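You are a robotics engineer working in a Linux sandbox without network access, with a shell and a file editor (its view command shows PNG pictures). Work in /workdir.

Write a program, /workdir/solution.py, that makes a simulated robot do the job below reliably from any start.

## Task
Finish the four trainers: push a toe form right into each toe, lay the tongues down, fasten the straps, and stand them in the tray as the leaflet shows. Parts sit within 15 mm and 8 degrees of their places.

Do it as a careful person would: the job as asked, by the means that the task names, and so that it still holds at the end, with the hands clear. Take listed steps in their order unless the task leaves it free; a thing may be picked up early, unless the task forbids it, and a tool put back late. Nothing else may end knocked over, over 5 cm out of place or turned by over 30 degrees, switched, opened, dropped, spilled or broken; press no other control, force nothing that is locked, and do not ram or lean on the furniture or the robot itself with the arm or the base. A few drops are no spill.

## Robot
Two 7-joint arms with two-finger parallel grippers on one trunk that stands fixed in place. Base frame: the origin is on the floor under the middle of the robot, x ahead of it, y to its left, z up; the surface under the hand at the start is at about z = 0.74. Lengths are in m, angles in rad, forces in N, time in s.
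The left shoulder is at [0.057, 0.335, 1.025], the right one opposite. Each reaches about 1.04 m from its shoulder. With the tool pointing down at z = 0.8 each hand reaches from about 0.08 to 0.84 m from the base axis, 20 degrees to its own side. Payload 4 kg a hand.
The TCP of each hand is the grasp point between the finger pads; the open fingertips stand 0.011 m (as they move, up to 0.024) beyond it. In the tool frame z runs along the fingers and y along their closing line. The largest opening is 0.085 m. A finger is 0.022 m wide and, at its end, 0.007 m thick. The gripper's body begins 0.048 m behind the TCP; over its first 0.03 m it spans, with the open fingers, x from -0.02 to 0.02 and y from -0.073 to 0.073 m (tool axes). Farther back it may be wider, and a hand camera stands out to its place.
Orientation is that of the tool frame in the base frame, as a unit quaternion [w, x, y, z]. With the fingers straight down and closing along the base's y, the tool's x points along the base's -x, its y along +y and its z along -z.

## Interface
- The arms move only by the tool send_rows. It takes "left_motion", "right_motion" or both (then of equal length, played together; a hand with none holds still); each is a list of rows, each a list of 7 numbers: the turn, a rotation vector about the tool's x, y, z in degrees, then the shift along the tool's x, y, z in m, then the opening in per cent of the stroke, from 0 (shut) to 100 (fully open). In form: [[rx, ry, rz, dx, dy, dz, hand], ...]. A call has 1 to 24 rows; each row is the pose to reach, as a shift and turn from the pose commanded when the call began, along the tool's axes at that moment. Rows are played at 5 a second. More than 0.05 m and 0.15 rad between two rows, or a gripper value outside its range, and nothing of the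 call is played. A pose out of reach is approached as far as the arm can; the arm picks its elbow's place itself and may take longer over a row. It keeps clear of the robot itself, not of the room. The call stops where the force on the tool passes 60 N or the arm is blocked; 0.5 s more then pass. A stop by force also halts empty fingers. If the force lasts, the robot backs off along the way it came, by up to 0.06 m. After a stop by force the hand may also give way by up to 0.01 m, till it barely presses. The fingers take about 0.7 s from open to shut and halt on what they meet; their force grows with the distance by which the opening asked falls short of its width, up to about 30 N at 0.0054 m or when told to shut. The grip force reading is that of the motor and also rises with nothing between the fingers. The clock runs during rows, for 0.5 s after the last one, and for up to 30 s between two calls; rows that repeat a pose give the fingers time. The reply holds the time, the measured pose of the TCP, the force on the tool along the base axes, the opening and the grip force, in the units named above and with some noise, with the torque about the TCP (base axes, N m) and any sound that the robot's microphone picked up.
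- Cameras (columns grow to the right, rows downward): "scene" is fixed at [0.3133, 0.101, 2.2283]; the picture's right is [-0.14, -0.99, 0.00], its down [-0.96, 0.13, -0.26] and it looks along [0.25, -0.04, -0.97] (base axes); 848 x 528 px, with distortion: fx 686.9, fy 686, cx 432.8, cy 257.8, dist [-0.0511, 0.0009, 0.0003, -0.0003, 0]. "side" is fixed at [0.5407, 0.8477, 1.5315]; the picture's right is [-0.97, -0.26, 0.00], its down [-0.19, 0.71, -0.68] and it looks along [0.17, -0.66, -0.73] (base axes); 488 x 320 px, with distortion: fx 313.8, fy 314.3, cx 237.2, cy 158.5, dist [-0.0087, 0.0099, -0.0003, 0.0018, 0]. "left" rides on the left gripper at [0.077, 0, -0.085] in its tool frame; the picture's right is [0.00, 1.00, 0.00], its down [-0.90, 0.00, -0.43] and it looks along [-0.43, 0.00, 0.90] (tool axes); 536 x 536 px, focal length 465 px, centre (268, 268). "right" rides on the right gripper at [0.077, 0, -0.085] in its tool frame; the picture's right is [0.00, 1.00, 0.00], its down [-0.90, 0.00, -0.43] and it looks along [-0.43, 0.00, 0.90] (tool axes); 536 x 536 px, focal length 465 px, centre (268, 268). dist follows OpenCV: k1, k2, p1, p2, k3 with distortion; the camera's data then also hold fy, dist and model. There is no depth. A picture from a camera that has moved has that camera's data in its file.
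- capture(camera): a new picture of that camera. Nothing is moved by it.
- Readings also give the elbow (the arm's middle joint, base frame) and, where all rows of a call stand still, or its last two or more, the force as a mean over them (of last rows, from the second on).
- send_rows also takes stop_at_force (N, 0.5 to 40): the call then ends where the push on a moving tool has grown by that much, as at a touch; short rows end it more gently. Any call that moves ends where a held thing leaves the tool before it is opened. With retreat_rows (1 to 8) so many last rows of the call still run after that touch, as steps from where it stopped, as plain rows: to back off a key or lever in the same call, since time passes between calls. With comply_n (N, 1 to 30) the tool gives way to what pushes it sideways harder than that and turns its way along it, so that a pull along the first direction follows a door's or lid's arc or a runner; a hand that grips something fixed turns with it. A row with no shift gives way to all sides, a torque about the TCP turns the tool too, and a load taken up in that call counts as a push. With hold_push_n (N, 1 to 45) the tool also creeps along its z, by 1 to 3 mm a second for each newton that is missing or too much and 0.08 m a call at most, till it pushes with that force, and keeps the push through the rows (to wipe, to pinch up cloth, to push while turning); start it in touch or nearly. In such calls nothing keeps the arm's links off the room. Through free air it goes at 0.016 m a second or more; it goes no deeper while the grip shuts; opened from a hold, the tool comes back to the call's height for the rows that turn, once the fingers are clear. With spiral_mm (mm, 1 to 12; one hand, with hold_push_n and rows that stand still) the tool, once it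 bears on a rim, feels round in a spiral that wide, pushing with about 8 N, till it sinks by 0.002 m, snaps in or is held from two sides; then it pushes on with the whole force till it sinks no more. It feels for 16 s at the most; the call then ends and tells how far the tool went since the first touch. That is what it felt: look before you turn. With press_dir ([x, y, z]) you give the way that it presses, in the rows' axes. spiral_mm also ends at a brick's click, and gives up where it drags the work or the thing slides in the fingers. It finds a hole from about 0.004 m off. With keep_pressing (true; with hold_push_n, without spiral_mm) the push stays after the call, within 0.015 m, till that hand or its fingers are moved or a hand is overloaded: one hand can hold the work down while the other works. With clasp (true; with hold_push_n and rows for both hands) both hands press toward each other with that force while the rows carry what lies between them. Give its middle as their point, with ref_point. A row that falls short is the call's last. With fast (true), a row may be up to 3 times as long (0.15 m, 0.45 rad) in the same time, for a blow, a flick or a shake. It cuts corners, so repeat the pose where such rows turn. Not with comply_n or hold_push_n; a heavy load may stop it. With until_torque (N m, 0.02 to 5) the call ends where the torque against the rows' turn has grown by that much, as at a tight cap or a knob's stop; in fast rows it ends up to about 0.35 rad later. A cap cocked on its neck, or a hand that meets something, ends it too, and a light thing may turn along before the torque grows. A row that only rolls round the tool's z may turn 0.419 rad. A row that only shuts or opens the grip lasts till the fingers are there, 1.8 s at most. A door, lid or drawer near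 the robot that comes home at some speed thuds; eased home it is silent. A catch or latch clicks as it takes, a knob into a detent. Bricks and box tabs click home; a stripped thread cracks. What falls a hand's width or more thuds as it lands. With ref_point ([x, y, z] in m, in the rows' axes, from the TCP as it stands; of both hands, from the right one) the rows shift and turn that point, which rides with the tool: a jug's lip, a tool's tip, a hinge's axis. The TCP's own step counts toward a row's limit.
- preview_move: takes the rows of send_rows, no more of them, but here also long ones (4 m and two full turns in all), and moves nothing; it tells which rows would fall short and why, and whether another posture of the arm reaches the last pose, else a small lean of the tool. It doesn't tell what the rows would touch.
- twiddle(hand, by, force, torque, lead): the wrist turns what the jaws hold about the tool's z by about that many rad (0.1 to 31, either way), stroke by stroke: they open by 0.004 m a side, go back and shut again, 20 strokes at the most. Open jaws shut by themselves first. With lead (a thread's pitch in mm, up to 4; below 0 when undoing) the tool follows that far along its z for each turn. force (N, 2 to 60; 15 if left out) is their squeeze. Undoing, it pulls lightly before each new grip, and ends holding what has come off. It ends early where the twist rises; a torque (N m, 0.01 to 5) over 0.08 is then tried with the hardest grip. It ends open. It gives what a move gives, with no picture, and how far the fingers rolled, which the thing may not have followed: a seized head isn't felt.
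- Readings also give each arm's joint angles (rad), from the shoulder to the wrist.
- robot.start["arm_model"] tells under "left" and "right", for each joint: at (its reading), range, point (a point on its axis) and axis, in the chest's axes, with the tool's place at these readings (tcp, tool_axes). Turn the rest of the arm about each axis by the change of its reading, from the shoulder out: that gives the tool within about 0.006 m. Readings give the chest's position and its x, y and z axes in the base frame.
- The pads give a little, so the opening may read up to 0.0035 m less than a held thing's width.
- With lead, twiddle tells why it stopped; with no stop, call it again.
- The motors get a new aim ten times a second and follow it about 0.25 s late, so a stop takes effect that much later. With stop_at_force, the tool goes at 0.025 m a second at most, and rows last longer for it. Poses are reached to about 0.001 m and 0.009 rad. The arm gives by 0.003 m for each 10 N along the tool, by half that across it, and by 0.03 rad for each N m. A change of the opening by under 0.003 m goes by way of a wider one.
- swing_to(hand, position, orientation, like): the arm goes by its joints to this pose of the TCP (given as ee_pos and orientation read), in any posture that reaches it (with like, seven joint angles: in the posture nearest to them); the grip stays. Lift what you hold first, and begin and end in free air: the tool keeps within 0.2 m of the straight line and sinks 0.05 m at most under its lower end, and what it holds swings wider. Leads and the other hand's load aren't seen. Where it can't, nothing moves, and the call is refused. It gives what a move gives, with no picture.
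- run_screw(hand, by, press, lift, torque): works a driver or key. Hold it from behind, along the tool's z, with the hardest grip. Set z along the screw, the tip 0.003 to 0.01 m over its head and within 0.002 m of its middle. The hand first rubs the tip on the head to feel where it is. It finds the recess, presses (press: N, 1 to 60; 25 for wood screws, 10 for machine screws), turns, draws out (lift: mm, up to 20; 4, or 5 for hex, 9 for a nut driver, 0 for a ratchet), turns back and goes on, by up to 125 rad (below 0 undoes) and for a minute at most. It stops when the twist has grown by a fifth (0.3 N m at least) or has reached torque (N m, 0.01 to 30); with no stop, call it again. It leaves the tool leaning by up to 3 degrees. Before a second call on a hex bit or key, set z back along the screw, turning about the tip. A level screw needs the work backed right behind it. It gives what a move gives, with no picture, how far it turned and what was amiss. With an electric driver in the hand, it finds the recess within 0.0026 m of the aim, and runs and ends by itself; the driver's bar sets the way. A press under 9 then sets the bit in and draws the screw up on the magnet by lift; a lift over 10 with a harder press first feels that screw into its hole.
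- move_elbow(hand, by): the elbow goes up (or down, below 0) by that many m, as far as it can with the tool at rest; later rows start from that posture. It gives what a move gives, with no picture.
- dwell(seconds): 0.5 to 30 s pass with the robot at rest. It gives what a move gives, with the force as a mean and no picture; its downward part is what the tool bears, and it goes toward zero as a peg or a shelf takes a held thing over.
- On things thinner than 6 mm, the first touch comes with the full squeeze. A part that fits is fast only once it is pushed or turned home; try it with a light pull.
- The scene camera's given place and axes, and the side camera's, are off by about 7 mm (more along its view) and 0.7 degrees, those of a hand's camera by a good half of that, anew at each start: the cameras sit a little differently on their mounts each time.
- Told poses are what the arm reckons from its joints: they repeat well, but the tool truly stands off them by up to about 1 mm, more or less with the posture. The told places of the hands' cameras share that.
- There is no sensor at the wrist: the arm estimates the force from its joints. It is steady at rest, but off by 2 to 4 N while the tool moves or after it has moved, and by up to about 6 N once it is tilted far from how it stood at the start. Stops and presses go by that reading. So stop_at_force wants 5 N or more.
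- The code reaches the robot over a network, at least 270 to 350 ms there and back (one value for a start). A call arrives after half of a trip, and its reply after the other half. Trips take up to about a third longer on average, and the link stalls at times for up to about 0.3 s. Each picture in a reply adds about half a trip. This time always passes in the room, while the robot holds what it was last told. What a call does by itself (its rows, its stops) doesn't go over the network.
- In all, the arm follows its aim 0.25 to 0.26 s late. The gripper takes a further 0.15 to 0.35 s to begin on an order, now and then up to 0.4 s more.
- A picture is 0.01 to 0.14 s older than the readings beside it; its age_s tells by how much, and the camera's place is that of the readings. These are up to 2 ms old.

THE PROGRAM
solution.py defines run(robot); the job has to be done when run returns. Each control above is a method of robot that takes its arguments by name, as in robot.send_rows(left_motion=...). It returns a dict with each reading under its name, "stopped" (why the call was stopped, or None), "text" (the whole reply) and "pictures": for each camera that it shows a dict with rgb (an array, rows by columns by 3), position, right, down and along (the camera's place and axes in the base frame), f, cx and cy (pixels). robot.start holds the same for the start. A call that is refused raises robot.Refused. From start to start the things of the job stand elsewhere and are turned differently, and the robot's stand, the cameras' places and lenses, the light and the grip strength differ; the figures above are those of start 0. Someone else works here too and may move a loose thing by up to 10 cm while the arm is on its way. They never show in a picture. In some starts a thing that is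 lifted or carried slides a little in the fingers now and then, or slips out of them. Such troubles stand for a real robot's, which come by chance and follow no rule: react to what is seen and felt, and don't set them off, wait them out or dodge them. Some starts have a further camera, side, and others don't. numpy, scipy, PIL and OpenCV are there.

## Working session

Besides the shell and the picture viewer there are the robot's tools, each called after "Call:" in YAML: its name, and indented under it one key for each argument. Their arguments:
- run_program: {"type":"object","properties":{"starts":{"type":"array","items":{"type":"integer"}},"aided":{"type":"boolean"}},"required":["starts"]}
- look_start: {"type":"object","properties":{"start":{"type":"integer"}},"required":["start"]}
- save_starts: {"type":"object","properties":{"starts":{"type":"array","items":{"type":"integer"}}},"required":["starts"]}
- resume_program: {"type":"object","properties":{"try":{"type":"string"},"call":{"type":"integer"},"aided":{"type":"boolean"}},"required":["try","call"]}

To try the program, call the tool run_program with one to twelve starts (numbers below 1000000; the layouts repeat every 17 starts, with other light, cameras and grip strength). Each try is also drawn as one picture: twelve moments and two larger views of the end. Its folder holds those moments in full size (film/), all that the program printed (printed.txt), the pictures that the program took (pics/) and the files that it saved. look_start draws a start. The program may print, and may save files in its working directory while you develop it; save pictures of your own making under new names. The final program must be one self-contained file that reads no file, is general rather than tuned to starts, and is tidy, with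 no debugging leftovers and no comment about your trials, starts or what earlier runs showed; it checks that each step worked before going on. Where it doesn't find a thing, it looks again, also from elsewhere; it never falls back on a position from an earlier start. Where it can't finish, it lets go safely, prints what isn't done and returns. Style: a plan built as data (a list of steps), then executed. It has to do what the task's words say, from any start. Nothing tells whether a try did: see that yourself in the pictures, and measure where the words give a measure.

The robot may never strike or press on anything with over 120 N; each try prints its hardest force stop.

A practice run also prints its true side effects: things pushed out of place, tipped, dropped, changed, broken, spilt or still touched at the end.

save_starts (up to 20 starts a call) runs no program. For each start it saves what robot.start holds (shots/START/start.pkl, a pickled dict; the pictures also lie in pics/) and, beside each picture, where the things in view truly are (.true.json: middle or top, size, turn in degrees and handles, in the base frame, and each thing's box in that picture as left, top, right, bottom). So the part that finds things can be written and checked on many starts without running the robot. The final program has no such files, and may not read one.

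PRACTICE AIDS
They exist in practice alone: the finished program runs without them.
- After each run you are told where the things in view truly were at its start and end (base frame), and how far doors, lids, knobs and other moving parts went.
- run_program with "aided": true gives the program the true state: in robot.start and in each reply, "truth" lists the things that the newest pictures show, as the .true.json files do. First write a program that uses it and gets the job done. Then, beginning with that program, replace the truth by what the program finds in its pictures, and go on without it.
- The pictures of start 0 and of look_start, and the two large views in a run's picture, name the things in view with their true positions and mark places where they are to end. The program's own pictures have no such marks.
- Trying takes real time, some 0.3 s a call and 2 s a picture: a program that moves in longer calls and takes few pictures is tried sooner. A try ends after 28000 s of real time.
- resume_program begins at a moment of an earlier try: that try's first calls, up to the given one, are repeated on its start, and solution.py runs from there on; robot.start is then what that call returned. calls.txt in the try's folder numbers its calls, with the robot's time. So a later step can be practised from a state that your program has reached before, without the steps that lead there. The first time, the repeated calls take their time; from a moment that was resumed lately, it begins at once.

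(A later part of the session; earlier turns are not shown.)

```bash
cd /workdir && cat src/3_*.py
```

```text
# ------------------------------------------------------------------------------------ vision

CAMERA_MOUNT = pose((0.077, 0, -0.085), turn("y", -25.5) @ turn("z", 90))
TABLE_TINT = np.float32([0.62, 1.0, 0.78])

# For each kind of patch in a thing's outline: how well each class of pixel speaks for it.
PATCHES = {
    "around": {},
    "leather": {"white": 1, "grey": 0.2, "blue": 0.5, "green": 0.5, "table": -1, "dark": -1},
    "blue": {"blue": 2, "table": -1, "dark": -1},
    "green": {"green": 2, "table": -0.5, "dark": -1},
    "lining": {"white": 0.5, "grey": 0.5, "table": -0.5, "dark": -0.3},
    "black": {"dark": 1, "white": -1, "grey": -1, "table": -1, "blue": -1, "green": -1},
    "gloss": {"dark": 1, "white": -1, "grey": 0.3, "table": -0.5, "blue": -1, "green": -1},
    "hollow": {"dark": 1, "white": -1, "grey": 0.5, "table": 0.1},
    "sticker": {"white": 2, "grey": 1, "dark": -2},
    "tongue": {"white": 0.8, "grey": 0.4, "blue": 0.8, "green": 0.8, "table": -0.5},
    "strap": {"white": 0.5, "grey": 0.1, "table": -0.5, "dark": -0.5},
    "plain": {"white": 1, "grey": 1, "table": -1, "dark": -1},
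    "shaded": {"white": 1, "grey": 1, "table": -1, "dark": -0.2},
}
PATCH_CODES = {name: code for code, name in enumerate(PATCHES, 1)}


@lru_cache(maxsize=None)
def shoe_patches(colour, side, tongue_down, strapped):
    rear, front = strap_edges(side, strapped)
    parts = [("leather", np.vstack([ring(SOLE, 3), ring(SOLE, 27), ring(UPPER, 45)]), "hull"),
             ("leather", np.vstack([ring(UPPER, 45), ring(COLLAR)]), "hull"),
             (colour, ring(TOE_MESH), "outline"),
             ("lining", ring(OPENING), "outline"),
             ("black", ring(INSOLE, 24), "lining"),
             ("sticker", disc(-60, 24, 10), "black"),
             ("tongue", tongue_outline(tongue_down), "hull")]
    parts += [("strap", np.vstack([rear[i:i + 2], front[i:i + 2]]), "hull")
              for i in range(len(rear) - 1)]
    toe_inward = level(0, 0, 1.15 * side)
    return [(kind, carry(toe_inward, points), manner) for kind, points, manner in parts]


@lru_cache(maxsize=None)
def form_patches(upturned):
    shell = carry(UPTURN if upturned else pose(), np.vstack(FORM_ARCHES))
    body = [("around", shell * (1.2, 1.35, 1), "hull"), ("black", shell, "hull")]
    if upturned:
        return body + [("hollow", shell * (0.85, 0.65, 0.6) + mm(-6, 0, 2), "hull")]
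    return body + [("gloss", shell * (0.8, 0.55, 0.6) + mm(-4, 0, 12), "hull"),
                   ("sticker", disc(-31, 37.5, 8), "outline")]


def patches(thing):
    """How a thing looks: (kind, points, how it is drawn or what it shows through), in order."""
    if isinstance(thing, Shoe):
        return shoe_patches(thing.colour, thing.side, thing.tongue_down, thing.strapped)
    if isinstance(thing, Form):
        return form_patches(thing.upturned)
    if isinstance(thing, Tray):
        body = np.vstack([rectangle(*TRAY_HALF, TRAY_HEIGHT), rectangle(*(TRAY_HALF - 0.003), 0)])
        return [("around", body * (1.1, 1.06, 1), "hull"), ("shaded", body, "hull")]
    return [("plain", np.vstack(thing.edges), "hull")]


def classify(rgb):
    """Soft classes of the pixels; the table's own green serves to even out light and cast."""
    image = cv2.GaussianBlur(rgb.astype(np.float32), (0, 0), 1.0) + 8
    red, green, blue = np.log(image).transpose(2, 0, 1)
    cloth = (2 * green - red - blue > 0.55) & (green - blue > 0.15) & (image[..., 1] > 70)
    unclipped = ramp(image.min(2), 250, 228)
    reference = np.median(image[cloth], 0) if cloth.mean() > 0.01 else 150 * TABLE_TINT
    image *= TABLE_TINT / reference
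    red, green, blue = np.log(image).transpose(2, 0, 1)
    over_red, over_blue = green - red, green - blue
    cloth = (cloth & (image[..., 1] > 0.6) & (over_blue > 0.17)).astype(np.float32)
    light = ((cv2.blur(cloth * image[..., 1], (201, 201)) + 0.02)
             / (cv2.blur(cloth, (201, 201)) + 0.02))
    bright = image[..., 1] / light
    speckle = cv2.getStructuringElement(cv2.MORPH_ELLIPSE, (7, 7))
    dark = ramp(cv2.morphologyEx(bright, cv2.MORPH_OPEN, speckle), 0.62, 0.44)
    tinted = ramp(over_red, 0.17, 0.33) * (1 - dark) * unclipped
    table = tinted * ramp(over_blue - 0.25 * over_red, -0.02, 0.05)
    mesh = ramp(over_blue, -0.10, -0.20) * (1 - dark - tinted) * unclipped
    plain = 1 - dark - tinted - mesh
    white = plain * ramp(bright, 1.0, 1.35)
    return {"dark": dark, "table": table, "green": tinted - table, "blue": mesh,
            "white": white, "grey": plain - white,
            "dyed": ramp(np.abs(np.maximum(green, blue) - red), 0.2, 0.35) * unclipped}, bright


def roughness(image, scale):
    return np.std(image - cv2.GaussianBlur(image, (0, 0), scale))


def tool_of(shot):
    told = pose(shot["position"], np.column_stack([shot[k] for k in ("right", "down", "along")]))
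    return told @ inverse(CAMERA_MOUNT)


def sight_pads(shots):
    """Points on the edges of the open pads (tool frame) and the directions in which they show."""
    tip, half = finger_reach(FULL_GAP), FULL_GAP / 2
    edges = [((-0.007, half, tip), (0.007, half, tip), -1),
             ((-0.011, half, tip - 0.005), (-0.011, half, tip - 0.028), -1),
             ((0.011, half + 0.0013, tip - 0.005), (0.011, half + 0.0013, tip - 0.022), 1)]
    spots = np.vstack([np.linspace(a, b, 16) * (1, s, 1) for a, b, _ in edges for s in (1, -1)])
    brighter = np.repeat([way * s for _, _, way in edges for s in (1, -1)], 16)
    greys = [np.log(shot["rgb"].astype(np.float32).mean(2) + 8) for shot in shots]
    focus, centre = shots[0]["f"], np.array([shots[0]["cx"], shots[0]["cy"]]) - 0.5

    def directions(changes):
        seen = carry(inverse(CAMERA_MOUNT), spots) - changes[:, None, :3]
        roll = changes[:, None, 3:] / 0.06 * (1, -1)
        return (seen[..., :2] + roll * seen[..., 1::-1]) / seen[..., 2:]

    best = np.zeros(4)
    for step, count, rolls, blur in ((0.0012, 15, 0, 3), (0.0004, 4, 4, 1.5), (0.0001, 4, 4, 1)):
        slope = np.median([np.gradient(cv2.GaussianBlur(grey, (0, 0), blur), axis=1) * blur
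                           for grey in greys], 0)
        span = range(-count, count + 1)
        grid = best + step * np.array(list(itertools.product(span, span, span,
                                                             range(-rolls, rolls + 1))))
        slopes = (cv2.remap(slope, np.float32(directions(part) * focus + centre), None,
                            cv2.INTER_LINEAR) for part in np.array_split(grid, 30))
        best = grid[np.hstack([np.tanh(4 * brighter * part).mean(1) for part in slopes]).argmax()]
    return spots, directions(best[None])[0]


def matched_rays(shots):
    """For each pair of pictures: both tool poses and the rays to the features that they share."""
    sift, matcher = cv2.SIFT_create(contrastThreshold=0.02), cv2.BFMatcher()
    marked = []
    for shot in shots:
        marks, traits = sift.detectAndCompute(cv2.cvtColor(shot["rgb"], cv2.COLOR_RGB2GRAY), None)
        if len(marks) > 10:
            plane = (np.array([m.pt for m in marks]) + 0.25 - (shot["cx"], shot["cy"])) / shot["f"]
            marked.append((tool_of(shot), np.column_stack([plane, np.ones(len(marks))]), traits))
    pairs = []
    for (tool_a, rays_a, traits_a), (tool_b, rays_b, traits_b) in itertools.combinations(marked, 2):
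        sure = [(first.queryIdx, first.trainIdx)
                for first, second in matcher.knnMatch(traits_a, traits_b, k=2)
                if first.distance < 0.7 * second.distance]
        if len(sure) > 10 and math.dist(tool_a[:3, 3], tool_b[:3, 3]) > 0.05:
            in_a, in_b = np.array(sure).T
            pairs.append((tool_a, tool_b, rays_a[in_a], rays_b[in_b]))
    return pairs


def calibrate_mount(shots):
    """The camera's true pose on the hand: the pads show where they are and shared rays meet."""
    spots, shown = sight_pads(shots)
    pairs, focus = matched_rays(shots), shots[0]["f"]

    def mount(change):
        return CAMERA_MOUNT @ pose(change[:3], Rotation.from_rotvec(change[3:]).as_matrix())

    def misfit(change):
        seen = carry(inverse(mount(change)), spots)
        errors = [focus * (seen[:, :2] / seen[:, 2:] - shown).ravel(), change[3:] / 0.02]
        for tool_a, tool_b, rays_a, rays_b in pairs:
            link = inverse(tool_a @ mount(change)) @ tool_b @ mount(change)
            normals = np.cross(link[:3, 3], rays_b @ link[:3, :3].T)
            errors.append(focus * (normals * rays_a).sum(1) / np.linalg.norm(normals, axis=1))
        return np.concatenate(errors)

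    change = np.zeros(6)
    for tolerance in (8.0, 2.0, 0.6):
        change = least_squares(misfit, change, loss="cauchy", f_scale=tolerance, x_scale=0.005).x
    return mount(change)


class Picture:
    """A hand camera's picture, with the parts that the hand itself hides masked."""

    def __init__(self, shot, mount, gap):
        self.tool = tool_of(shot)
        self.camera = self.tool @ mount
        self.focus, self.centre = shot["f"], np.array([shot["cx"], shot["cy"]]) - 0.5
        self.classes, self.bright = classify(shot["rgb"])
        self.size = self.bright.shape
        hidden = np.zeros(self.size, np.uint8)
        for box, side in itertools.product(corners(hand_boxes(gap)[:4]), (1, -1)):
            self.fill(hidden, carry(self.tool, box * (1, side, 1)), 1)
        self.free = cv2.dilate(hidden, np.ones((13, 13))) == 0
        self.evidence = np.stack([np.zeros(self.size, np.float32)] + [
            sum((weight * self.classes[name] for name, weight in weights.items()),
                np.zeros(self.size, np.float32)) for weights in PATCHES.values()])

    def project(self, points):
        seen = carry(inverse(self.camera), points)
        return seen[..., :2] / np.maximum(seen[..., 2:], 0.02) * self.focus + self.centre

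    def ground(self, pixels, height):
        """Where the pixels' rays are at that height over the table."""
        rays = (pixels - self.centre) / self.focus @ self.camera[:3, :2].T + self.camera[:3, 2]
        drop = TABLE_Z + height - self.camera[2, 3]
        return self.camera[:3, 3] + rays * drop / np.minimum(rays[..., 2:], -0.05)

    def sample(self, image, points):
        """The image at a grid of points, and which of them are in plain view."""
        u, v = np.float32(self.project(points)).transpose(2, 0, 1)
        return (cv2.remap(image, u, v, cv2.INTER_LINEAR),
                cv2.remap(np.float32(self.free), u, v, cv2.INTER_LINEAR) > 0.99)

    def fill(self, canvas, points, code, hull=True):
        outline = np.int32(np.round(self.project(points) * 16))
        cv2.fillPoly(canvas, [cv2.convexHull(outline) if hull else outline], code, shift=4)

    def draw(self, thing):
        canvas = np.zeros(self.size, np.uint8)
        for kind, points, manner in patches(thing):
            points = carry(thing.pose, points)
            if manner in PATCH_CODES:
                layer = np.zeros_like(canvas)
                self.fill(layer, points, PATCH_CODES[manner])
                canvas[(layer == canvas) & (layer > 0)] = PATCH_CODES[kind]
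            else:
                self.fill(canvas, points, PATCH_CODES[kind], manner == "hull")
        return canvas

    def besides(self, things):
        """Mask of what is hidden neither by the hand nor by these things."""
        covered = np.zeros(self.size, np.uint8)
        for thing in things:
            covered |= self.draw(thing) > PATCH_CODES["around"]
        return self.free & (cv2.dilate(covered, np.ones((5, 5))) == 0)

    def score(self, thing, mask):
        canvas = (self.draw(thing) * mask).ravel()
        pixels = np.flatnonzero(canvas)
        return float(self.evidence.reshape(len(self.evidence), -1)[canvas[pixels], pixels].sum())

    def pixel_area(self, place):
        return (carry(inverse(self.camera), place)[2] / self.focus) ** 2

    def in_view(self, thing, mask):
        u, v = np.float32(self.project(thing.cloud()[None, ::5])).transpose(2, 0, 1)
        return float(cv2.remap(np.float32(mask), u, v, cv2.INTER_NEAREST).mean())

    def blobs(self, image, mask, height, least_area):
        """Middles of the blobs of a class that cover at least that area, largest first."""
        solid = cv2.morphologyEx(np.uint8((image > 0.5) & mask), cv2.MORPH_OPEN, np.ones((7, 7)))
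        _, _, stats, middles = cv2.connectedComponentsWithStats(solid)
        found = []
        for pixels, middle in zip(stats[1:, cv2.CC_STAT_AREA], middles[1:]):
            place = self.ground(middle, height)
            area = pixels * self.pixel_area(place)
            if area > least_area:
                found.append((area, place))
        return [place for _, place in sorted(found, key=lambda entry: -entry[0])]


def likeness(thing, picture, mask):
    """From 0 to 1: how well the least convincing visible patch of a thing matches."""
    if isinstance(thing, Shoe):
        tests = [(thing.colour, thing.colour), ("black", "dark"),
                 ("leather", "white", "grey", thing.colour)]
    elif isinstance(thing, Form):
        tests = [("black", "dark"), ("around", "table", "grey", "white")]
    else:
        tests = [("shaded", "white", "grey", "dark"), ("around", "table", "dark")]
    canvas, shares = picture.draw(thing) * mask, []
    for kind, *names in tests:
        patch = canvas == PATCH_CODES[kind]
        if patch.sum() * picture.pixel_area(thing.pose[:3, 3]) > 0.0008:
            shares.append(sum(picture.classes[name][patch].mean() for name in names))
    return min(shares, default=0.0)


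def slide_on_table(x, y, swing):
    return level(x, y, math.degrees(swing))


def fit(thing, views, first=0.008, last=0.0004, change=slide_on_table):
    """Move a copy of a thing till it best explains the views (picture, mask); with its score."""
    lever = 0.6 * np.abs(thing.surface).max()
    moves = [np.array(move) * sign for sign in (1, -1)
             for move in ((1, 0, 0), (0, 1, 0), (0, 0, 1), (0, 0.7, 0.7), (0, 0.7, -0.7))]

    def score(candidate):
        return sum(picture.score(candidate, mask) for picture, mask in views)

    best, step = score(thing), first
    for _ in range(60):
        before = best
        for x, y, swing in np.array(moves) * step:
            candidate = replace(thing, pose=thing.pose @ change(x, y, swing / lever))
            value = score(candidate)
            if value > best:
                best, thing = value, candidate
        if best == before:
            step /= 2
            if step < last:
                break
    return best, thing


def best_fit(guesses, views, keep=2, first=0.008):
    guesses = sorted(guesses, key=lambda guess: -sum(p.score(guess, mask) for p, mask in views))
    rough = [fit(guess, views, first, 0.002) for guess in guesses[:keep]]
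    return fit(max(rough, key=lambda entry: entry[0])[1], views, 0.001)[1]


def poses_around(place, offset, turns, z=TABLE_Z):
    """Poses of every heading that put a thing's point (offset, 0) at a place."""
    return [level(*place[:2], yaw, z) @ pose((-offset, 0, 0)) for yaw in turns]


def find_shoes(picture, kinds, others=()):
    """Upright shoes in a picture, each a copy of that one of the kinds which it resembles most."""
    found = []
    for colour in sorted({kind.colour for kind in kinds}):
        for toe in picture.blobs(picture.classes[colour], picture.besides(others), 0.052, 0.0008):
            mask = picture.besides([*others, *found])
            guesses = [replace(kind, pose=frame) for kind in kinds if kind.colour == colour
                       for frame in poses_around(toe, 0.081, range(0, 360, 12))]
            shoe = best_fit(guesses, [(picture, mask)], keep=3)
            if picture.in_view(shoe, mask) > 0.55 and likeness(shoe, picture, mask) > 0.6:
                found.append(shoe)
    return found


def lies_upturned(form, picture):
    """Whether neither end of a form shows the sticker; as believed unless both are in view."""
    ends = carry(form.pose, [disc(x, 37.5, 5.5) for x in (-31, 31)])
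    values, seen = picture.sample(picture.bright, ends)
    return bool(np.percentile(values, 75, axis=1).max() < 1.2) if seen.all() else form.upturned


def find_stickers(picture, mask):
    """Places of the small bright spots that have dark all round them."""
    _, _, stats, middles = cv2.connectedComponentsWithStats(np.uint8((picture.bright > 1.2) & mask))
    places = picture.ground(middles[1:], 0.04)
    return [place for place, pixels in zip(places, stats[1:, cv2.CC_STAT_AREA])
            if 5e-5 < pixels * picture.pixel_area(place) < 4e-4
            and picture.sample(picture.classes["dark"], place + disc(0, 0, 14)[None])[0].mean() > 0.6]


def find_forms(picture, tray, mask):
    """Upright forms by their stickers, then upturned ones in the dark that is left."""
    def fitted(place, offset, upturned):
        floor = TABLE_Z + (TRAY_FLOOR if tray and tray.holds(place) else 0)
        guesses = [Form(frame, upturned) for frame in poses_around(place, offset, range(0, 360, 15), floor)]
        return best_fit(guesses, [(picture, mask & picture.besides(found))], 3, 0.016 if upturned else 0.004)

    def holes_ahead(frame):
        nose = carry(frame, lattice(range(30, 47), range(-14, 15), 10))
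        return roughness(np.log(picture.sample(picture.bright, nose)[0] + 0.05), 2.5)

    def convinces(form):
        own = mask & picture.besides(other for other in found if other is not form)
        return picture.in_view(form, own) > 0.6 and likeness(form, picture, own) > 0.72

    found = []
    for sticker in find_stickers(picture, mask):
        found.append(fitted(sticker, -0.031, False))
    for middle in picture.blobs(picture.classes["dark"], mask & picture.besides(found), 0.02, 0.0014):
        frame = fitted(middle, 0, True).pose
        guess = Form(min(frame, frame @ level(0, 0, 180), key=holes_ahead), True)
        found.append(best_fit([guess], [(picture, mask & picture.besides(found))]))
    return list(filter(convinces, found))


def plain_blobs(views, height, least_area):
    return [middle for picture, mask in views for middle in picture.blobs(
        picture.classes["grey"] + picture.classes["white"], mask, height, least_area)]


def find_tray(pictures, others):
    views = [(picture, picture.besides(others)) for picture in pictures]
    guesses = [Tray(frame) for middle in plain_blobs(views, TRAY_HEIGHT, 0.02)
               for frame in poses_around(middle, 0, range(-90, 90, 15))]
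    guesses = [guess for guess in guesses if any(p.in_view(guess, p.free) > 0.6 for p in pictures)]
    if guesses:
        tray = best_fit(guesses, views, keep=3, first=0.032)
        if any(picture.in_view(tray, picture.free) > 0.6 and likeness(tray, picture, mask) > 0.75
               for picture, mask in views):
            return tray
    return None


def find_leaflet(pictures, table, others):
    views = [(picture, picture.besides(others)) for picture in pictures]
    guesses = [Leaflet(frame) for middle in plain_blobs(views, 0.055, 0.015)
               if table.right < middle[1] < table.left and middle[0] > table.front
               for frame in poses_around(middle, 0.04, (-15, 0, 15))]
    return best_fit(guesses, views, first=0.032) if guesses else None


@dataclass
class Table:
    front: float
    right: float
    left: float

    def bears(self, points):
        x, y = points[:, 0], points[:, 1]
        return x.min() > self.front + 0.01 and y.min() > self.right and y.max() < self.left

    def mask(self, picture):
        pixels = np.dstack(np.meshgrid(*map(np.arange, picture.size[::-1])))
        x, y, _ = picture.ground(pixels, 0).transpose(2, 0, 1)
        return (x > self.front + 0.004) & (y > self.right + 0.004) & (y < self.left - 0.004)


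def find_table(pictures):
    """The table's edges: where its green ends, seen from above, with a drop in brightness."""
    step = 0.002
    xs, ys = np.arange(0.3, 1.05, step), np.arange(-1.0, 1.0, step)
    grid = np.stack(np.meshgrid(xs, ys, TABLE_Z, indexing="ij"), -1)[:, :, 0]
    layers = [picture.sample(picture.classes["table"] * np.minimum(picture.bright, 1) ** 2, grid)
              for picture in pictures]
    cloth = np.max([values * seen for values, seen in layers], 0)

    def span(profile, places):
        inside = np.flatnonzero(profile > 0.65)
        if not len(inside):
            raise Setback("the table is not in view")
        return places[inside[0]], places[inside[-1]]

    return Table(span(np.percentile(cloth, 92, axis=1), xs)[0],
                 *span(np.percentile(cloth, 85, axis=0), ys))


def label_contrast(picture, tray):
    """How much brighter the middle of the tray's heel wall is than the rest; None if unseen."""
    ys, zs = np.arange(-0.09, 0.091, 0.003), np.arange(0.003, 0.018, 0.001)
    wall = np.stack(np.meshgrid(0.002 - TRAY_HALF[0], ys, zs, indexing="ij"), -1)[0]
    values, seen = picture.sample(picture.bright, carry(tray.pose, wall))
    if seen.mean() < 0.95:
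        return None
    columns = values.mean(1)
    return float(np.median(columns[np.abs(ys) < 0.04]) / np.median(columns[np.abs(ys) > 0.052]))


def form_seat(picture, shoe):
    """How the form sits in a shoe, told by its sticker; None if only the plain insole shows."""
    def brightness(points):
        return picture.sample(picture.bright, carry(shoe.pose, points))[0]

    def find_disc(places, radius):
        places = places.reshape(-1, 3)
        inside, outside = (ramp(brightness(places[:, None] + disc(0, 0, size)), 0.35, 0.6)
                           for size in (0.8 * radius, 1.3 * radius))
        contrasts = inside.mean(1) - outside[:, 2:-1].mean(1)
        return places[contrasts.argmax()], contrasts.max()

    def tail_offset():
        frames = [level(*sticker[:2] + mm(x, y / 2), yaw, sticker[2])
                  for x in range(-2, 3) for y in range(-4, 5) for yaw in range(-18, 19, 2)]
        shade = np.log(np.minimum(picture.bright, 0.6))
        holes = np.array([carry(shoe.pose @ frame, TAIL_HOLES) for frame in frames])
        shades = picture.sample(shade - cv2.GaussianBlur(shade, (0, 0), 3.5), holes)[0]
        return 1000 * carry(frames[shades.mean(1).argmin()], mm(-26, 0, 0))[1]

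    if roughness(brightness(lattice(range(-30, 12), range(-9, 10), 50)), 4) < 0.023:
        return None
    sticker, contrast = find_disc(lattice(range(-52, 25), range(-16, 17), 61.5), 8)
    x, y, _ = 1000 * sticker
    if find_disc(lattice(range(-67, -53), range(-6, 7), 24), 9.8)[1] < 0.8:  # the heel's label is hidden
        return Seat(19 - x, 1.3 * y) if contrast > 0.55 and x < -20 else Seat(lie="rolled")
    along = brightness(sticker + lattice(range(-9, 10), range(-5, 6), 0)).max(1)
    foreshortened = x < 8 and (along > 0.6 * along.max()).sum() < 10
    if contrast > (0.48 if x > 12 else 0.55) and not foreshortened:
        return Seat(19 - x, tail_offset() if x > 8 else 1.3 * y)
    return Seat(lie="perched" if x < -22 else "standing")


def closures(picture, shoe):
    """Whether a shoe's tongue lies down and its strap runs across it, as seen from above."""
    def dyed(*lines):
        points = carry(shoe.pose, skin(*lines, spacing=0.002))
        return picture.sample(picture.classes["dyed"], points[None])[0].mean()

    tongue = dyed(*(mm((x, -15, z), (x, 15, z)) for x, z in ((-13, 93), (-23, 99))))
    uncovered = dyed(*(mm(*((x, shoe.side * y, z) for y, z in STRAP_SHUT[2:6])) for x in (-3, 7)))
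    return bool(tongue > 0.4), bool(tongue > 0.4 and uncovered < 0.1)
```

```bash
cd /workdir && cat src/4_*.py src/5_*.py
```

```text
# -------------------------------------------------------------------------------------- arms

class Arm:
    """Kinematics of one arm. Joint angles are in radians, a row for each of several postures."""

    def __init__(self, start, side):
        model = start["arm_model"][side]
        chest = pose(start["chest position"], np.array(start["chest axes"]).T)
        self.at, (self.low, self.high) = np.array(model["at"]), np.array(model["range"]).T
        self.points = carry(chest, model["point"])
        self.axes = np.array(model["axis"]) @ chest[:3, :3].T
        self.axes /= np.linalg.norm(self.axes, axis=1, keepdims=True)
        self.tool = chest @ pose(model["tcp"], np.array(model["tool_axes"]).T)
        self.screws = np.zeros((7, 4, 4))
        self.screws[:, :3, :3] = np.cross(np.eye(3), self.axes[:, None])
        self.screws[:, :3, 3] = np.cross(self.points, self.axes)
        (self.upright,), (joints,), (axes,) = self.forward(np.zeros((1, 7)))
        self.senses = np.sign(axes[range(7), [2, 1, 2, 1, 2, 1, 2]])
        self.shoulder = np.r_[joints[0, :2], joints[1, 2]]
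        self.upper, self.fore, self.wrist = np.diff([*joints[[1, 3, 5], 2], self.upright[2, 3]])
        self.reach = self.upper + self.fore - 0.007

    def forward(self, angles):
        change = (angles - self.at)[..., None, None]
        links = (np.eye(4) + np.sin(change) * self.screws
                 + (1 - np.cos(change)) * (self.screws @ self.screws))
        frames = np.stack(list(itertools.accumulate(links.swapaxes(0, 1), np.matmul)), 1)
        joints = (frames[..., :3, :3] @ self.points[..., None])[..., 0] + frames[..., :3, 3]
        axes = (frames[..., :3, :3] @ self.axes[..., None])[..., 0]
        return frames[:, -1] @ self.tool, joints, axes

    def toward(self, angles, goal, rounds):
        """Least change of the joints that brings the tool to a pose, and what is still amiss."""
        for _ in range(rounds):
            tool, joints, axes = self.forward(angles)
            error = np.hstack([goal[:3, 3] - tool[:, :3, 3],
                               0.15 * np.cross(tool[:, :3, :3], goal[None, :3, :3], axis=1).sum(2)])
            slopes = np.dstack([np.cross(axes, tool[:, None, :3, 3] - joints), 0.3 * axes])
            gram = slopes.swapaxes(1, 2) @ slopes + 5e-5 * np.eye(6)
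            change = (slopes @ np.linalg.solve(gram, error[..., None]))[..., 0]
            change /= np.maximum(1, np.abs(change).max(1, keepdims=True) / 0.2)
            angles = np.clip(angles + change, self.low, self.high)
        return angles, np.linalg.norm(error, axis=1)

    def wrist_offset(self, tool):
        return tool[:3, 3] - self.wrist * tool[:3, 2] - self.shoulder

    def reaches(self, tool):
        return 0.30 < np.linalg.norm(self.wrist_offset(tool)) <= self.reach

    def drawn_in(self, tool, spare=0.002):
        """The pose, moved level toward the shoulder if it is out of reach."""
        offset = self.wrist_offset(tool)
        most = math.sqrt(max((self.reach - spare) ** 2 - offset[2] ** 2, 0))
        return shifted(tool, *offset[:2] * min(0, most / np.linalg.norm(offset[:2]) - 1))

    def bearing(self, place):
        return math.degrees(math.atan2(place[1] - self.shoulder[1], place[0] - self.shoulder[0]))

    def postures(self, tool):
        """Postures for a pose, with the elbow swung to several places and the wrist either way."""
        offset = self.wrist_offset(tool)
        distance = np.linalg.norm(offset)
        ahead = offset / distance
        aside = np.cross((0, 0, 1), ahead) / np.linalg.norm(ahead[:2])
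        along = (self.upper ** 2 - self.fore ** 2 + distance ** 2) / (2 * distance)
        out = math.sqrt(max(self.upper ** 2 - along ** 2, 1e-4))

        def point_at(frame, direction, sign=None):
            x, y, z = frame.T @ direction
            sign = sign or math.copysign(1, x)
            twist, bend = math.atan2(sign * y, sign * x), sign * math.atan2(math.hypot(x, y), z)
            return [twist, bend], frame @ Rotation.from_euler("ZY", (twist, bend)).as_matrix()

        seeds = []
        for swing, sign in itertools.product(np.radians([0, 12, -12, 25, -25, 45, -45]), (1, -1)):
            elbow = along * ahead + out * (math.cos(swing) * np.cross(ahead, aside)
                                           + math.sin(swing) * aside)
            shoulder_angles, frame = point_at(np.eye(3), elbow)
            elbow_angles, frame = point_at(frame, offset - elbow, 1)
            wrist_angles, frame = point_at(frame, tool[:3, 2], sign)
            spin = math.radians(heading(frame.T @ tool[:3, :3] @ self.upright[:3, :3].T))
            seeds.append(self.senses * (shoulder_angles + elbow_angles + wrist_angles + [spin]))
        angles, error = self.toward(np.clip(seeds, self.low, self.high), tool, 8)
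        return angles[error < 0.0005]

    def follow(self, angles, path):
        """Joint angles (posture, step, joint) along a path, for the postures that can keep to it."""
        trail, worst = [angles], np.zeros(len(angles))
        for goal in path:
            angles, error = self.toward(angles, goal, 4)
            trail.append(angles)
            worst = np.maximum(worst, error)
        return np.stack(trail, 1)[worst < 0.001]


class Hand:
    """One arm with its gripper and camera, as the robot's controls drive them."""

    def __init__(self, robot, side):
        self.robot, self.side, self.arm = robot, side, Arm(robot.start, side)
        self.mount = CAMERA_MOUNT
        self.rest = pose(self.arm.shoulder + (0.38, 0, 0.07), aim(pitch=10))
        self.load = self.grip = None  # the held thing, posed in the tool frame, and how it is held
        self.trail = []  # the poses passed since the fingers last took hold
        self.read(robot.start)
        self.asked_pose, self.asked_gap = self.pose, self.gap

    def read(self, reply):
        w, x, y, z = reply[f"{self.side}_orientation"]
        self.pose = pose(reply[f"{self.side}_ee_pos"], Rotation.from_quat((x, y, z, w)).as_matrix())
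        self.gap = float(np.clip(reply[f"{self.side}_finger_gap"], 0, FULL_GAP))
        self.angles = np.array(reply[f"{self.side}_joint angles"])

    def move(self, goals, step=0.03, touch=None):
        """Go through the poses. False if the tool was stopped, as by a touch of that force."""
        path = subdivided(self.asked_pose, goals, step, min(7.5, 600 * step))
        options = {"stop_at_force": touch} if touch else {}
        while path:
            part, path = path[:24], path[24:]
            rows = [np.r_[Rotation.from_matrix(change[:3, :3]).as_rotvec(degrees=True),
                          change[:3, 3], 100 * self.asked_gap / FULL_GAP].tolist()
                    for change in inverse(self.asked_pose) @ np.array(part)]
            reply = self.robot.send_rows(**{f"{self.side}_motion": rows}, **options)
            self.read(reply)
            if not reply["stopped"] and "out of reach" not in reply["text"]:
                self.asked_pose = part[-1]
                self.trail += part
                continue
            distances = [math.dist(self.pose[:3, 3], tool[:3, 3]) for tool in part]
            self.asked_pose = self.pose
            self.trail += part[:np.argmin(distances)]
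            if "left the tool" in str(reply["stopped"]) and not self.load:
                path = subdivided(self.pose, part[np.argmin(distances):] + path, step)
            elif reply["stopped"] or distances[-1] > 0.003:
                return False
        return True

    def must_move(self, goals, step=0.03, touch=None):
        if not self.move(goals, step, touch):
            raise Setback(f"the {self.side} hand was stopped on its way")

    def set_gap(self, gap, halt=0.0):
        """Ask for an opening and wait for the fingers to get there, or to the width of a halt."""
        gap = min(gap, FULL_GAP)
        if abs(gap - self.asked_gap) > 0.001:
            self.asked_gap = gap
            self.move([self.asked_pose] * 2)
            if abs(self.gap - max(gap, halt)) > 0.004:
                self.move([self.asked_pose] * 3)

    def swing(self, goal, posture):
        x, y, z, w = Rotation.from_matrix(goal[:3, :3]).as_quat().tolist()
        try:
            reply = self.robot.swing_to(hand=self.side, position=goal[:3, 3].tolist(),
                                        orientation=[w, x, y, z], like=posture.tolist())
        except self.robot.Refused:
            return False
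        self.read(reply)
        self.asked_pose = self.pose if reply["stopped"] else goal
        return not reply["stopped"]

    def capture(self):
        return self.robot.capture(camera=self.side)["pictures"][self.side]

    def picture(self):
        return Picture(self.capture(), self.mount, self.gap)

    def take(self, thing, grip):
        self.set_gap(grip.width - grip.squeeze, grip.width)
        self.load, self.grip = replace(thing, pose=inverse(grip.tool)), grip
        self.trail = [self.asked_pose]

    def feels_something(self):
        return self.gap > self.asked_gap + 0.0008

    def feel_hold(self):
        if not self.feels_something() or abs(self.gap - self.grip.width) > self.grip.leeway:
            raise Setback(f"the {self.side} hand has no proper hold")

    def held(self):
        """The held thing where it is now, in a list that is empty if there is none."""
        return [replace(self.load, pose=self.pose @ self.load.pose)] if self.load else []


# ---------------------------------------------------------------------------------- planning

SAFE_Z = TABLE_Z + 0.215
WALL_GAP = 0.012  # beyond the table's sides everything counts as wall
LEAST_ROOM = 0.002
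AMPLE_ROOM = 0.012
STRAP_GIVE = mm(0, 0, 0, 4, 0, 0)  # the hand's sides may brush the strap of the shoe they work on


@dataclass(eq=False)
class Leg:
    goals: list
    gap: float
    work: Thing = None  # what the fingers, but not the rest of the hand, may touch
    load: Thing = None  # what is carried clear of everything, posed in the tool frame


@dataclass
class Motion:
    cost: float
    hand: Hand
    legs: list
    purpose: object = None
    entry: np.ndarray = None
    posture: np.ndarray = None

    def resembles(self, other):
        difference = np.abs(self.legs[0].goals[0] - other.legs[0].goals[0])
        return difference[:3, :3].max() < 0.1 and difference[:3, 3].max() < 0.012


@lru_cache(maxsize=None)
def hand_shape(gap):
    boxes = hand_boxes(gap)
    outline = corners(boxes).reshape(-1, 3)
    return np.float32(boxes), np.vstack([outline, outline * (1, -1, 1)])


def distance_to_boxes(tools, boxes, cloud):
    local = np.float32((cloud - tools[:, None, :3, 3]) @ tools[:, :3, :3]).reshape(-1, 3)
    local[:, 1] = np.abs(local[:, 1])
    low, high = boxes[:, ::2], boxes[:, 1::2]
    near = local[np.all((local > low.min(0) - AMPLE_ROOM) & (local < high.max(0) + AMPLE_ROOM), 1)]
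    outside = np.maximum(0, np.maximum(low - near[:, None], near[:, None] - high))
    return math.sqrt((outside ** 2).sum(2).min(initial=AMPLE_ROOM ** 2))


def over(hand, tool, height):
    return hand.arm.drawn_in(shifted(tool, z=height))


def cheapest(motions):
    return min((motion for motion in motions if motion and math.isfinite(motion.cost)),
               key=lambda motion: motion.cost, default=None)


class Planner:
    """Chooses among motions, given the things that they have to keep clear of."""

    def __init__(self, table, things, fruitless):
        self.front, self.right, self.left = table.front, table.right - WALL_GAP, table.left + WALL_GAP
        self.fruitless = fruitless
        self.cloud = np.vstack([np.zeros((1, 3))] + [thing.cloud() for thing in things])
        self.tree = cKDTree(self.cloud)

    def wall_room(self, points):
        return min(points[..., 1].min() - self.right, self.left - points[..., 1].max())

    def room_for(self, points):
        nearest = self.tree.query(points.reshape(-1, 3), distance_upper_bound=0.02)[0].min()
        return min(nearest - 0.003, self.wall_room(points), AMPLE_ROOM)

    def room(self, tools, leg):
        tools = np.array(tools)
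        boxes, outline = hand_shape(leg.gap)

        def swept(points):
            return points @ tools[:, :3, :3].swapaxes(1, 2) + tools[:, None, :3, 3]

        points = swept(outline)
        low, high = points.min((0, 1)) - AMPLE_ROOM, points.max((0, 1)) + AMPLE_ROOM
        if points[..., 2].min() < TABLE_Z + 0.001 or self.wall_room(points) < LEAST_ROOM:
            return 0
        if leg.work and distance_to_boxes(tools, boxes[3:] - STRAP_GIVE, leg.work.cloud()) == 0:
            return 0
        near = self.cloud[np.all((self.cloud > low) & (self.cloud < high), 1)]
        room = min(self.wall_room(points), distance_to_boxes(tools, boxes, near))
        if leg.load and room >= LEAST_ROOM:
            room = min(room, self.room_for(swept(leg.load.cloud()[::2])))
        return room

    def raised(self, hand, tool, leg):
        """The pose, lifted over everything on the table and kept well off the walls."""
        points = carry(tool, np.vstack([hand_shape(leg.gap)[1]]
                                       + ([leg.load.cloud()] if leg.load else [])))
        aside = (max(0, self.right + 0.03 - points[:, 1].min())
                 + min(0, self.left - 0.03 - points[:, 1].max()))
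        rise = max(0, SAFE_Z - points[:, 2].min())
        return hand.arm.drawn_in(shifted(tool, 0, aside, rise), 0.012)

    def strain(self, arm, trails):
        """How unwelcome each trail of joint angles is; infinite where the arm would not fit."""
        joints = arm.forward(trails.reshape(-1, 7))[1].reshape(*trails.shape, 3)
        ys = joints[:, :, [3, 5], 1]
        wall = np.minimum(ys - self.right, self.left - ys).min((1, 2)) - 0.058
        slack = np.minimum(trails - arm.low, arm.high - trails).min(1)
        fastest = np.abs(np.diff(trails, axis=1)).max((1, 2), initial=0)
        cost = (4 * (np.maximum(0, 0.45 - slack) ** 2).sum(1) + 3 * ramp(wall, 0.04, 0) ** 2
                + 10 * np.maximum(0, fastest - 0.25)
                + (trails ** 2).mean(1) @ (0.03, 0, 0.1, 0, 0.15, 0, 0.03))
        fits = (wall > 0) & (slack.min(1) > 0.06) & (joints[:, :, 3, 2].min(1) > SAFE_Z + 0.05)
        return np.where(fits, cost, np.inf)

    def posture_for(self, hand, entry, path):
        """The best posture in which to begin a path, with its cost."""
        trails = hand.arm.follow(hand.arm.postures(entry), path)
        if not len(trails):
            return math.inf, None
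        costs = self.strain(hand.arm, trails)
        choice = (costs + 0.02 * ((trails[:, 0] - hand.angles) ** 2).sum(1)).argmin()
        return costs[choice], trails[choice, 0]

    def swing_is_clear(self, hand, posture):
        """Whether the joints can turn evenly to a posture, even if the tool sags on the way."""
        trail = np.linspace(hand.angles, posture, 32)[1:]
        tools = hand.arm.forward(trail)[0]
        tools[:, 2, 3] -= 0.025
        return (self.room(tools, Leg([], hand.gap)) > LEAST_ROOM
                and np.isfinite(self.strain(hand.arm, trail[None, 5:])[0]))

    def rough_cost(self, motion):
        """The cost as far as the given poses alone tell it."""
        arm = motion.hand.arm
        if (not all(arm.reaches(goal) for leg in motion.legs for goal in leg.goals)
                or any(map(motion.resembles, self.fruitless))):
            return math.inf
        return motion.cost + self.crowding((leg.goals, leg) for leg in motion.legs)

    def crowding(self, stretches):
        least = AMPLE_ROOM
        for tools, leg in stretches:
            least = min(least, self.room(tools, leg))
            if least < LEAST_ROOM:
                return math.inf
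        return 3 * ramp(least, AMPLE_ROOM, LEAST_ROOM) ** 2

    def complete(self, motion):
        """The motion with its way in from above, a last leg back up, its posture and full cost."""
        hand, first, last = motion.hand, motion.legs[0], motion.legs[-1]
        entry = self.raised(hand, first.goals[0], first)
        legs = motion.legs + [replace(last, goals=[self.raised(hand, last.goals[-1], last)])]
        starts = [entry] + [leg.goals[-1] for leg in legs]
        cost = motion.cost + self.crowding((subdivided(start, leg.goals, 0.012, 5), leg)
                                           for start, leg in zip(starts, legs))
        if math.isinf(cost):
            return replace(motion, cost=cost)
        path = subdivided(entry, [goal for leg in legs for goal in leg.goals], 0.03)
        strain, posture = self.posture_for(hand, entry, path)
        return replace(motion, cost=cost + strain, legs=legs, entry=entry, posture=posture)

    def least_rise(self, hand, tool, leg):
        """By how much a pose has to be lifted to be well clear of the table and the things on it."""
        def room_at(rise):
            return self.room([shifted(over(hand, tool, rise), z=-0.006)], leg)

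        least = max(0, TABLE_Z + 0.025 - carry(tool, leg.load.cloud())[:, 2].min())
        enough = room_at(0.25)
        return next((rise for rise in np.arange(least, 0.25, 0.016) if room_at(rise) >= enough), 0.25)

    def low_ways(self, hand, start, goal, leg):
        """Ways, straight and bowed, that go no higher than the things under them demand."""
        line = [start, *subdivided(start, [shifted(goal, z=start[2, 3] - goal[2, 3])], 0.03, 7.4)]
        shares = np.linspace(0, 1, len(line))
        along_x, along_y = (goal - start)[:2, 3]
        outward = np.array([along_y, -along_x]) * math.copysign(1, along_y)
        for bow in (0, 0.14, 0.28):
            track = [shifted(tool, *outward * 4 * bow * share * (1 - share))
                     for tool, share in zip(line, shares)]
            rises = [self.least_rise(hand, tool, leg) for tool in track[1:-1]]
            rises = np.r_[0, rises, goal[2, 3] - start[2, 3]]
            behind, ahead = np.maximum.accumulate(rises), np.maximum.accumulate(rises[::-1])[::-1]
            rises = np.minimum(np.r_[behind[1:], behind[-1]], np.r_[ahead[0], ahead[:-1]])
            way = subdivided(start, [*map(partial(over, hand), track, rises), goal], 0.04)
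            if self.room(subdivided(way[0], way, 0.02), leg) >= LEAST_ROOM:
                yield way

    def peril(self, way, leg):
        """The cost of passing close by things, and of a fall: from high up, or by the table's edge."""
        x, _, z = (np.array(way) @ leg.load.pose)[:, :3, 3].T
        fall = ((z - TABLE_Z) * (1.5 + 3 * ramp(x - self.front, 0.25, 0.05))).sum()
        return float(fall + self.crowding([(way[len(way) // 4:], leg)]))

    def linked(self, pick, then):
        """Two complete motions as one, in one posture and joined by the least perilous way."""
        hand, arrival = pick.hand, then.legs[0]
        ways = self.low_ways(hand, pick.legs[-2].goals[-1], arrival.goals[0], arrival)
        for way in sorted(ways, key=partial(self.peril, leg=arrival)):
            legs = [*pick.legs[:-1], replace(arrival, goals=way), *then.legs]
            path = subdivided(pick.entry, [goal for leg in legs for goal in leg.goals], 0.04)
            strain, posture = self.posture_for(hand, pick.entry, path)
            if math.isfinite(strain):
                cost = pick.cost + then.cost + strain + self.peril(way, arrival)
                return Motion(cost, hand, legs, (pick.purpose, then.purpose), pick.entry, posture)
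        return None

    def ranked(self, motions):
        """The feasible motions, roughly the cheapest first; each is worked out only when due."""
        queue = [(motion.cost, number, 0, motion) for number, motion in enumerate(motions)]
        heapq.heapify(queue)
        while queue:
            cost, number, stage, motion = heapq.heappop(queue)
            if stage == 2:
                yield motion
                continue
            if stage == 0:
                cost = self.rough_cost(motion)
            else:
                motion = self.complete(motion)
                cost = motion.cost - 0.3
            if math.isfinite(cost):
                heapq.heappush(queue, (cost, number, stage + 1, motion))

    def best(self, motions):
        return next(self.ranked(motions), None)
```

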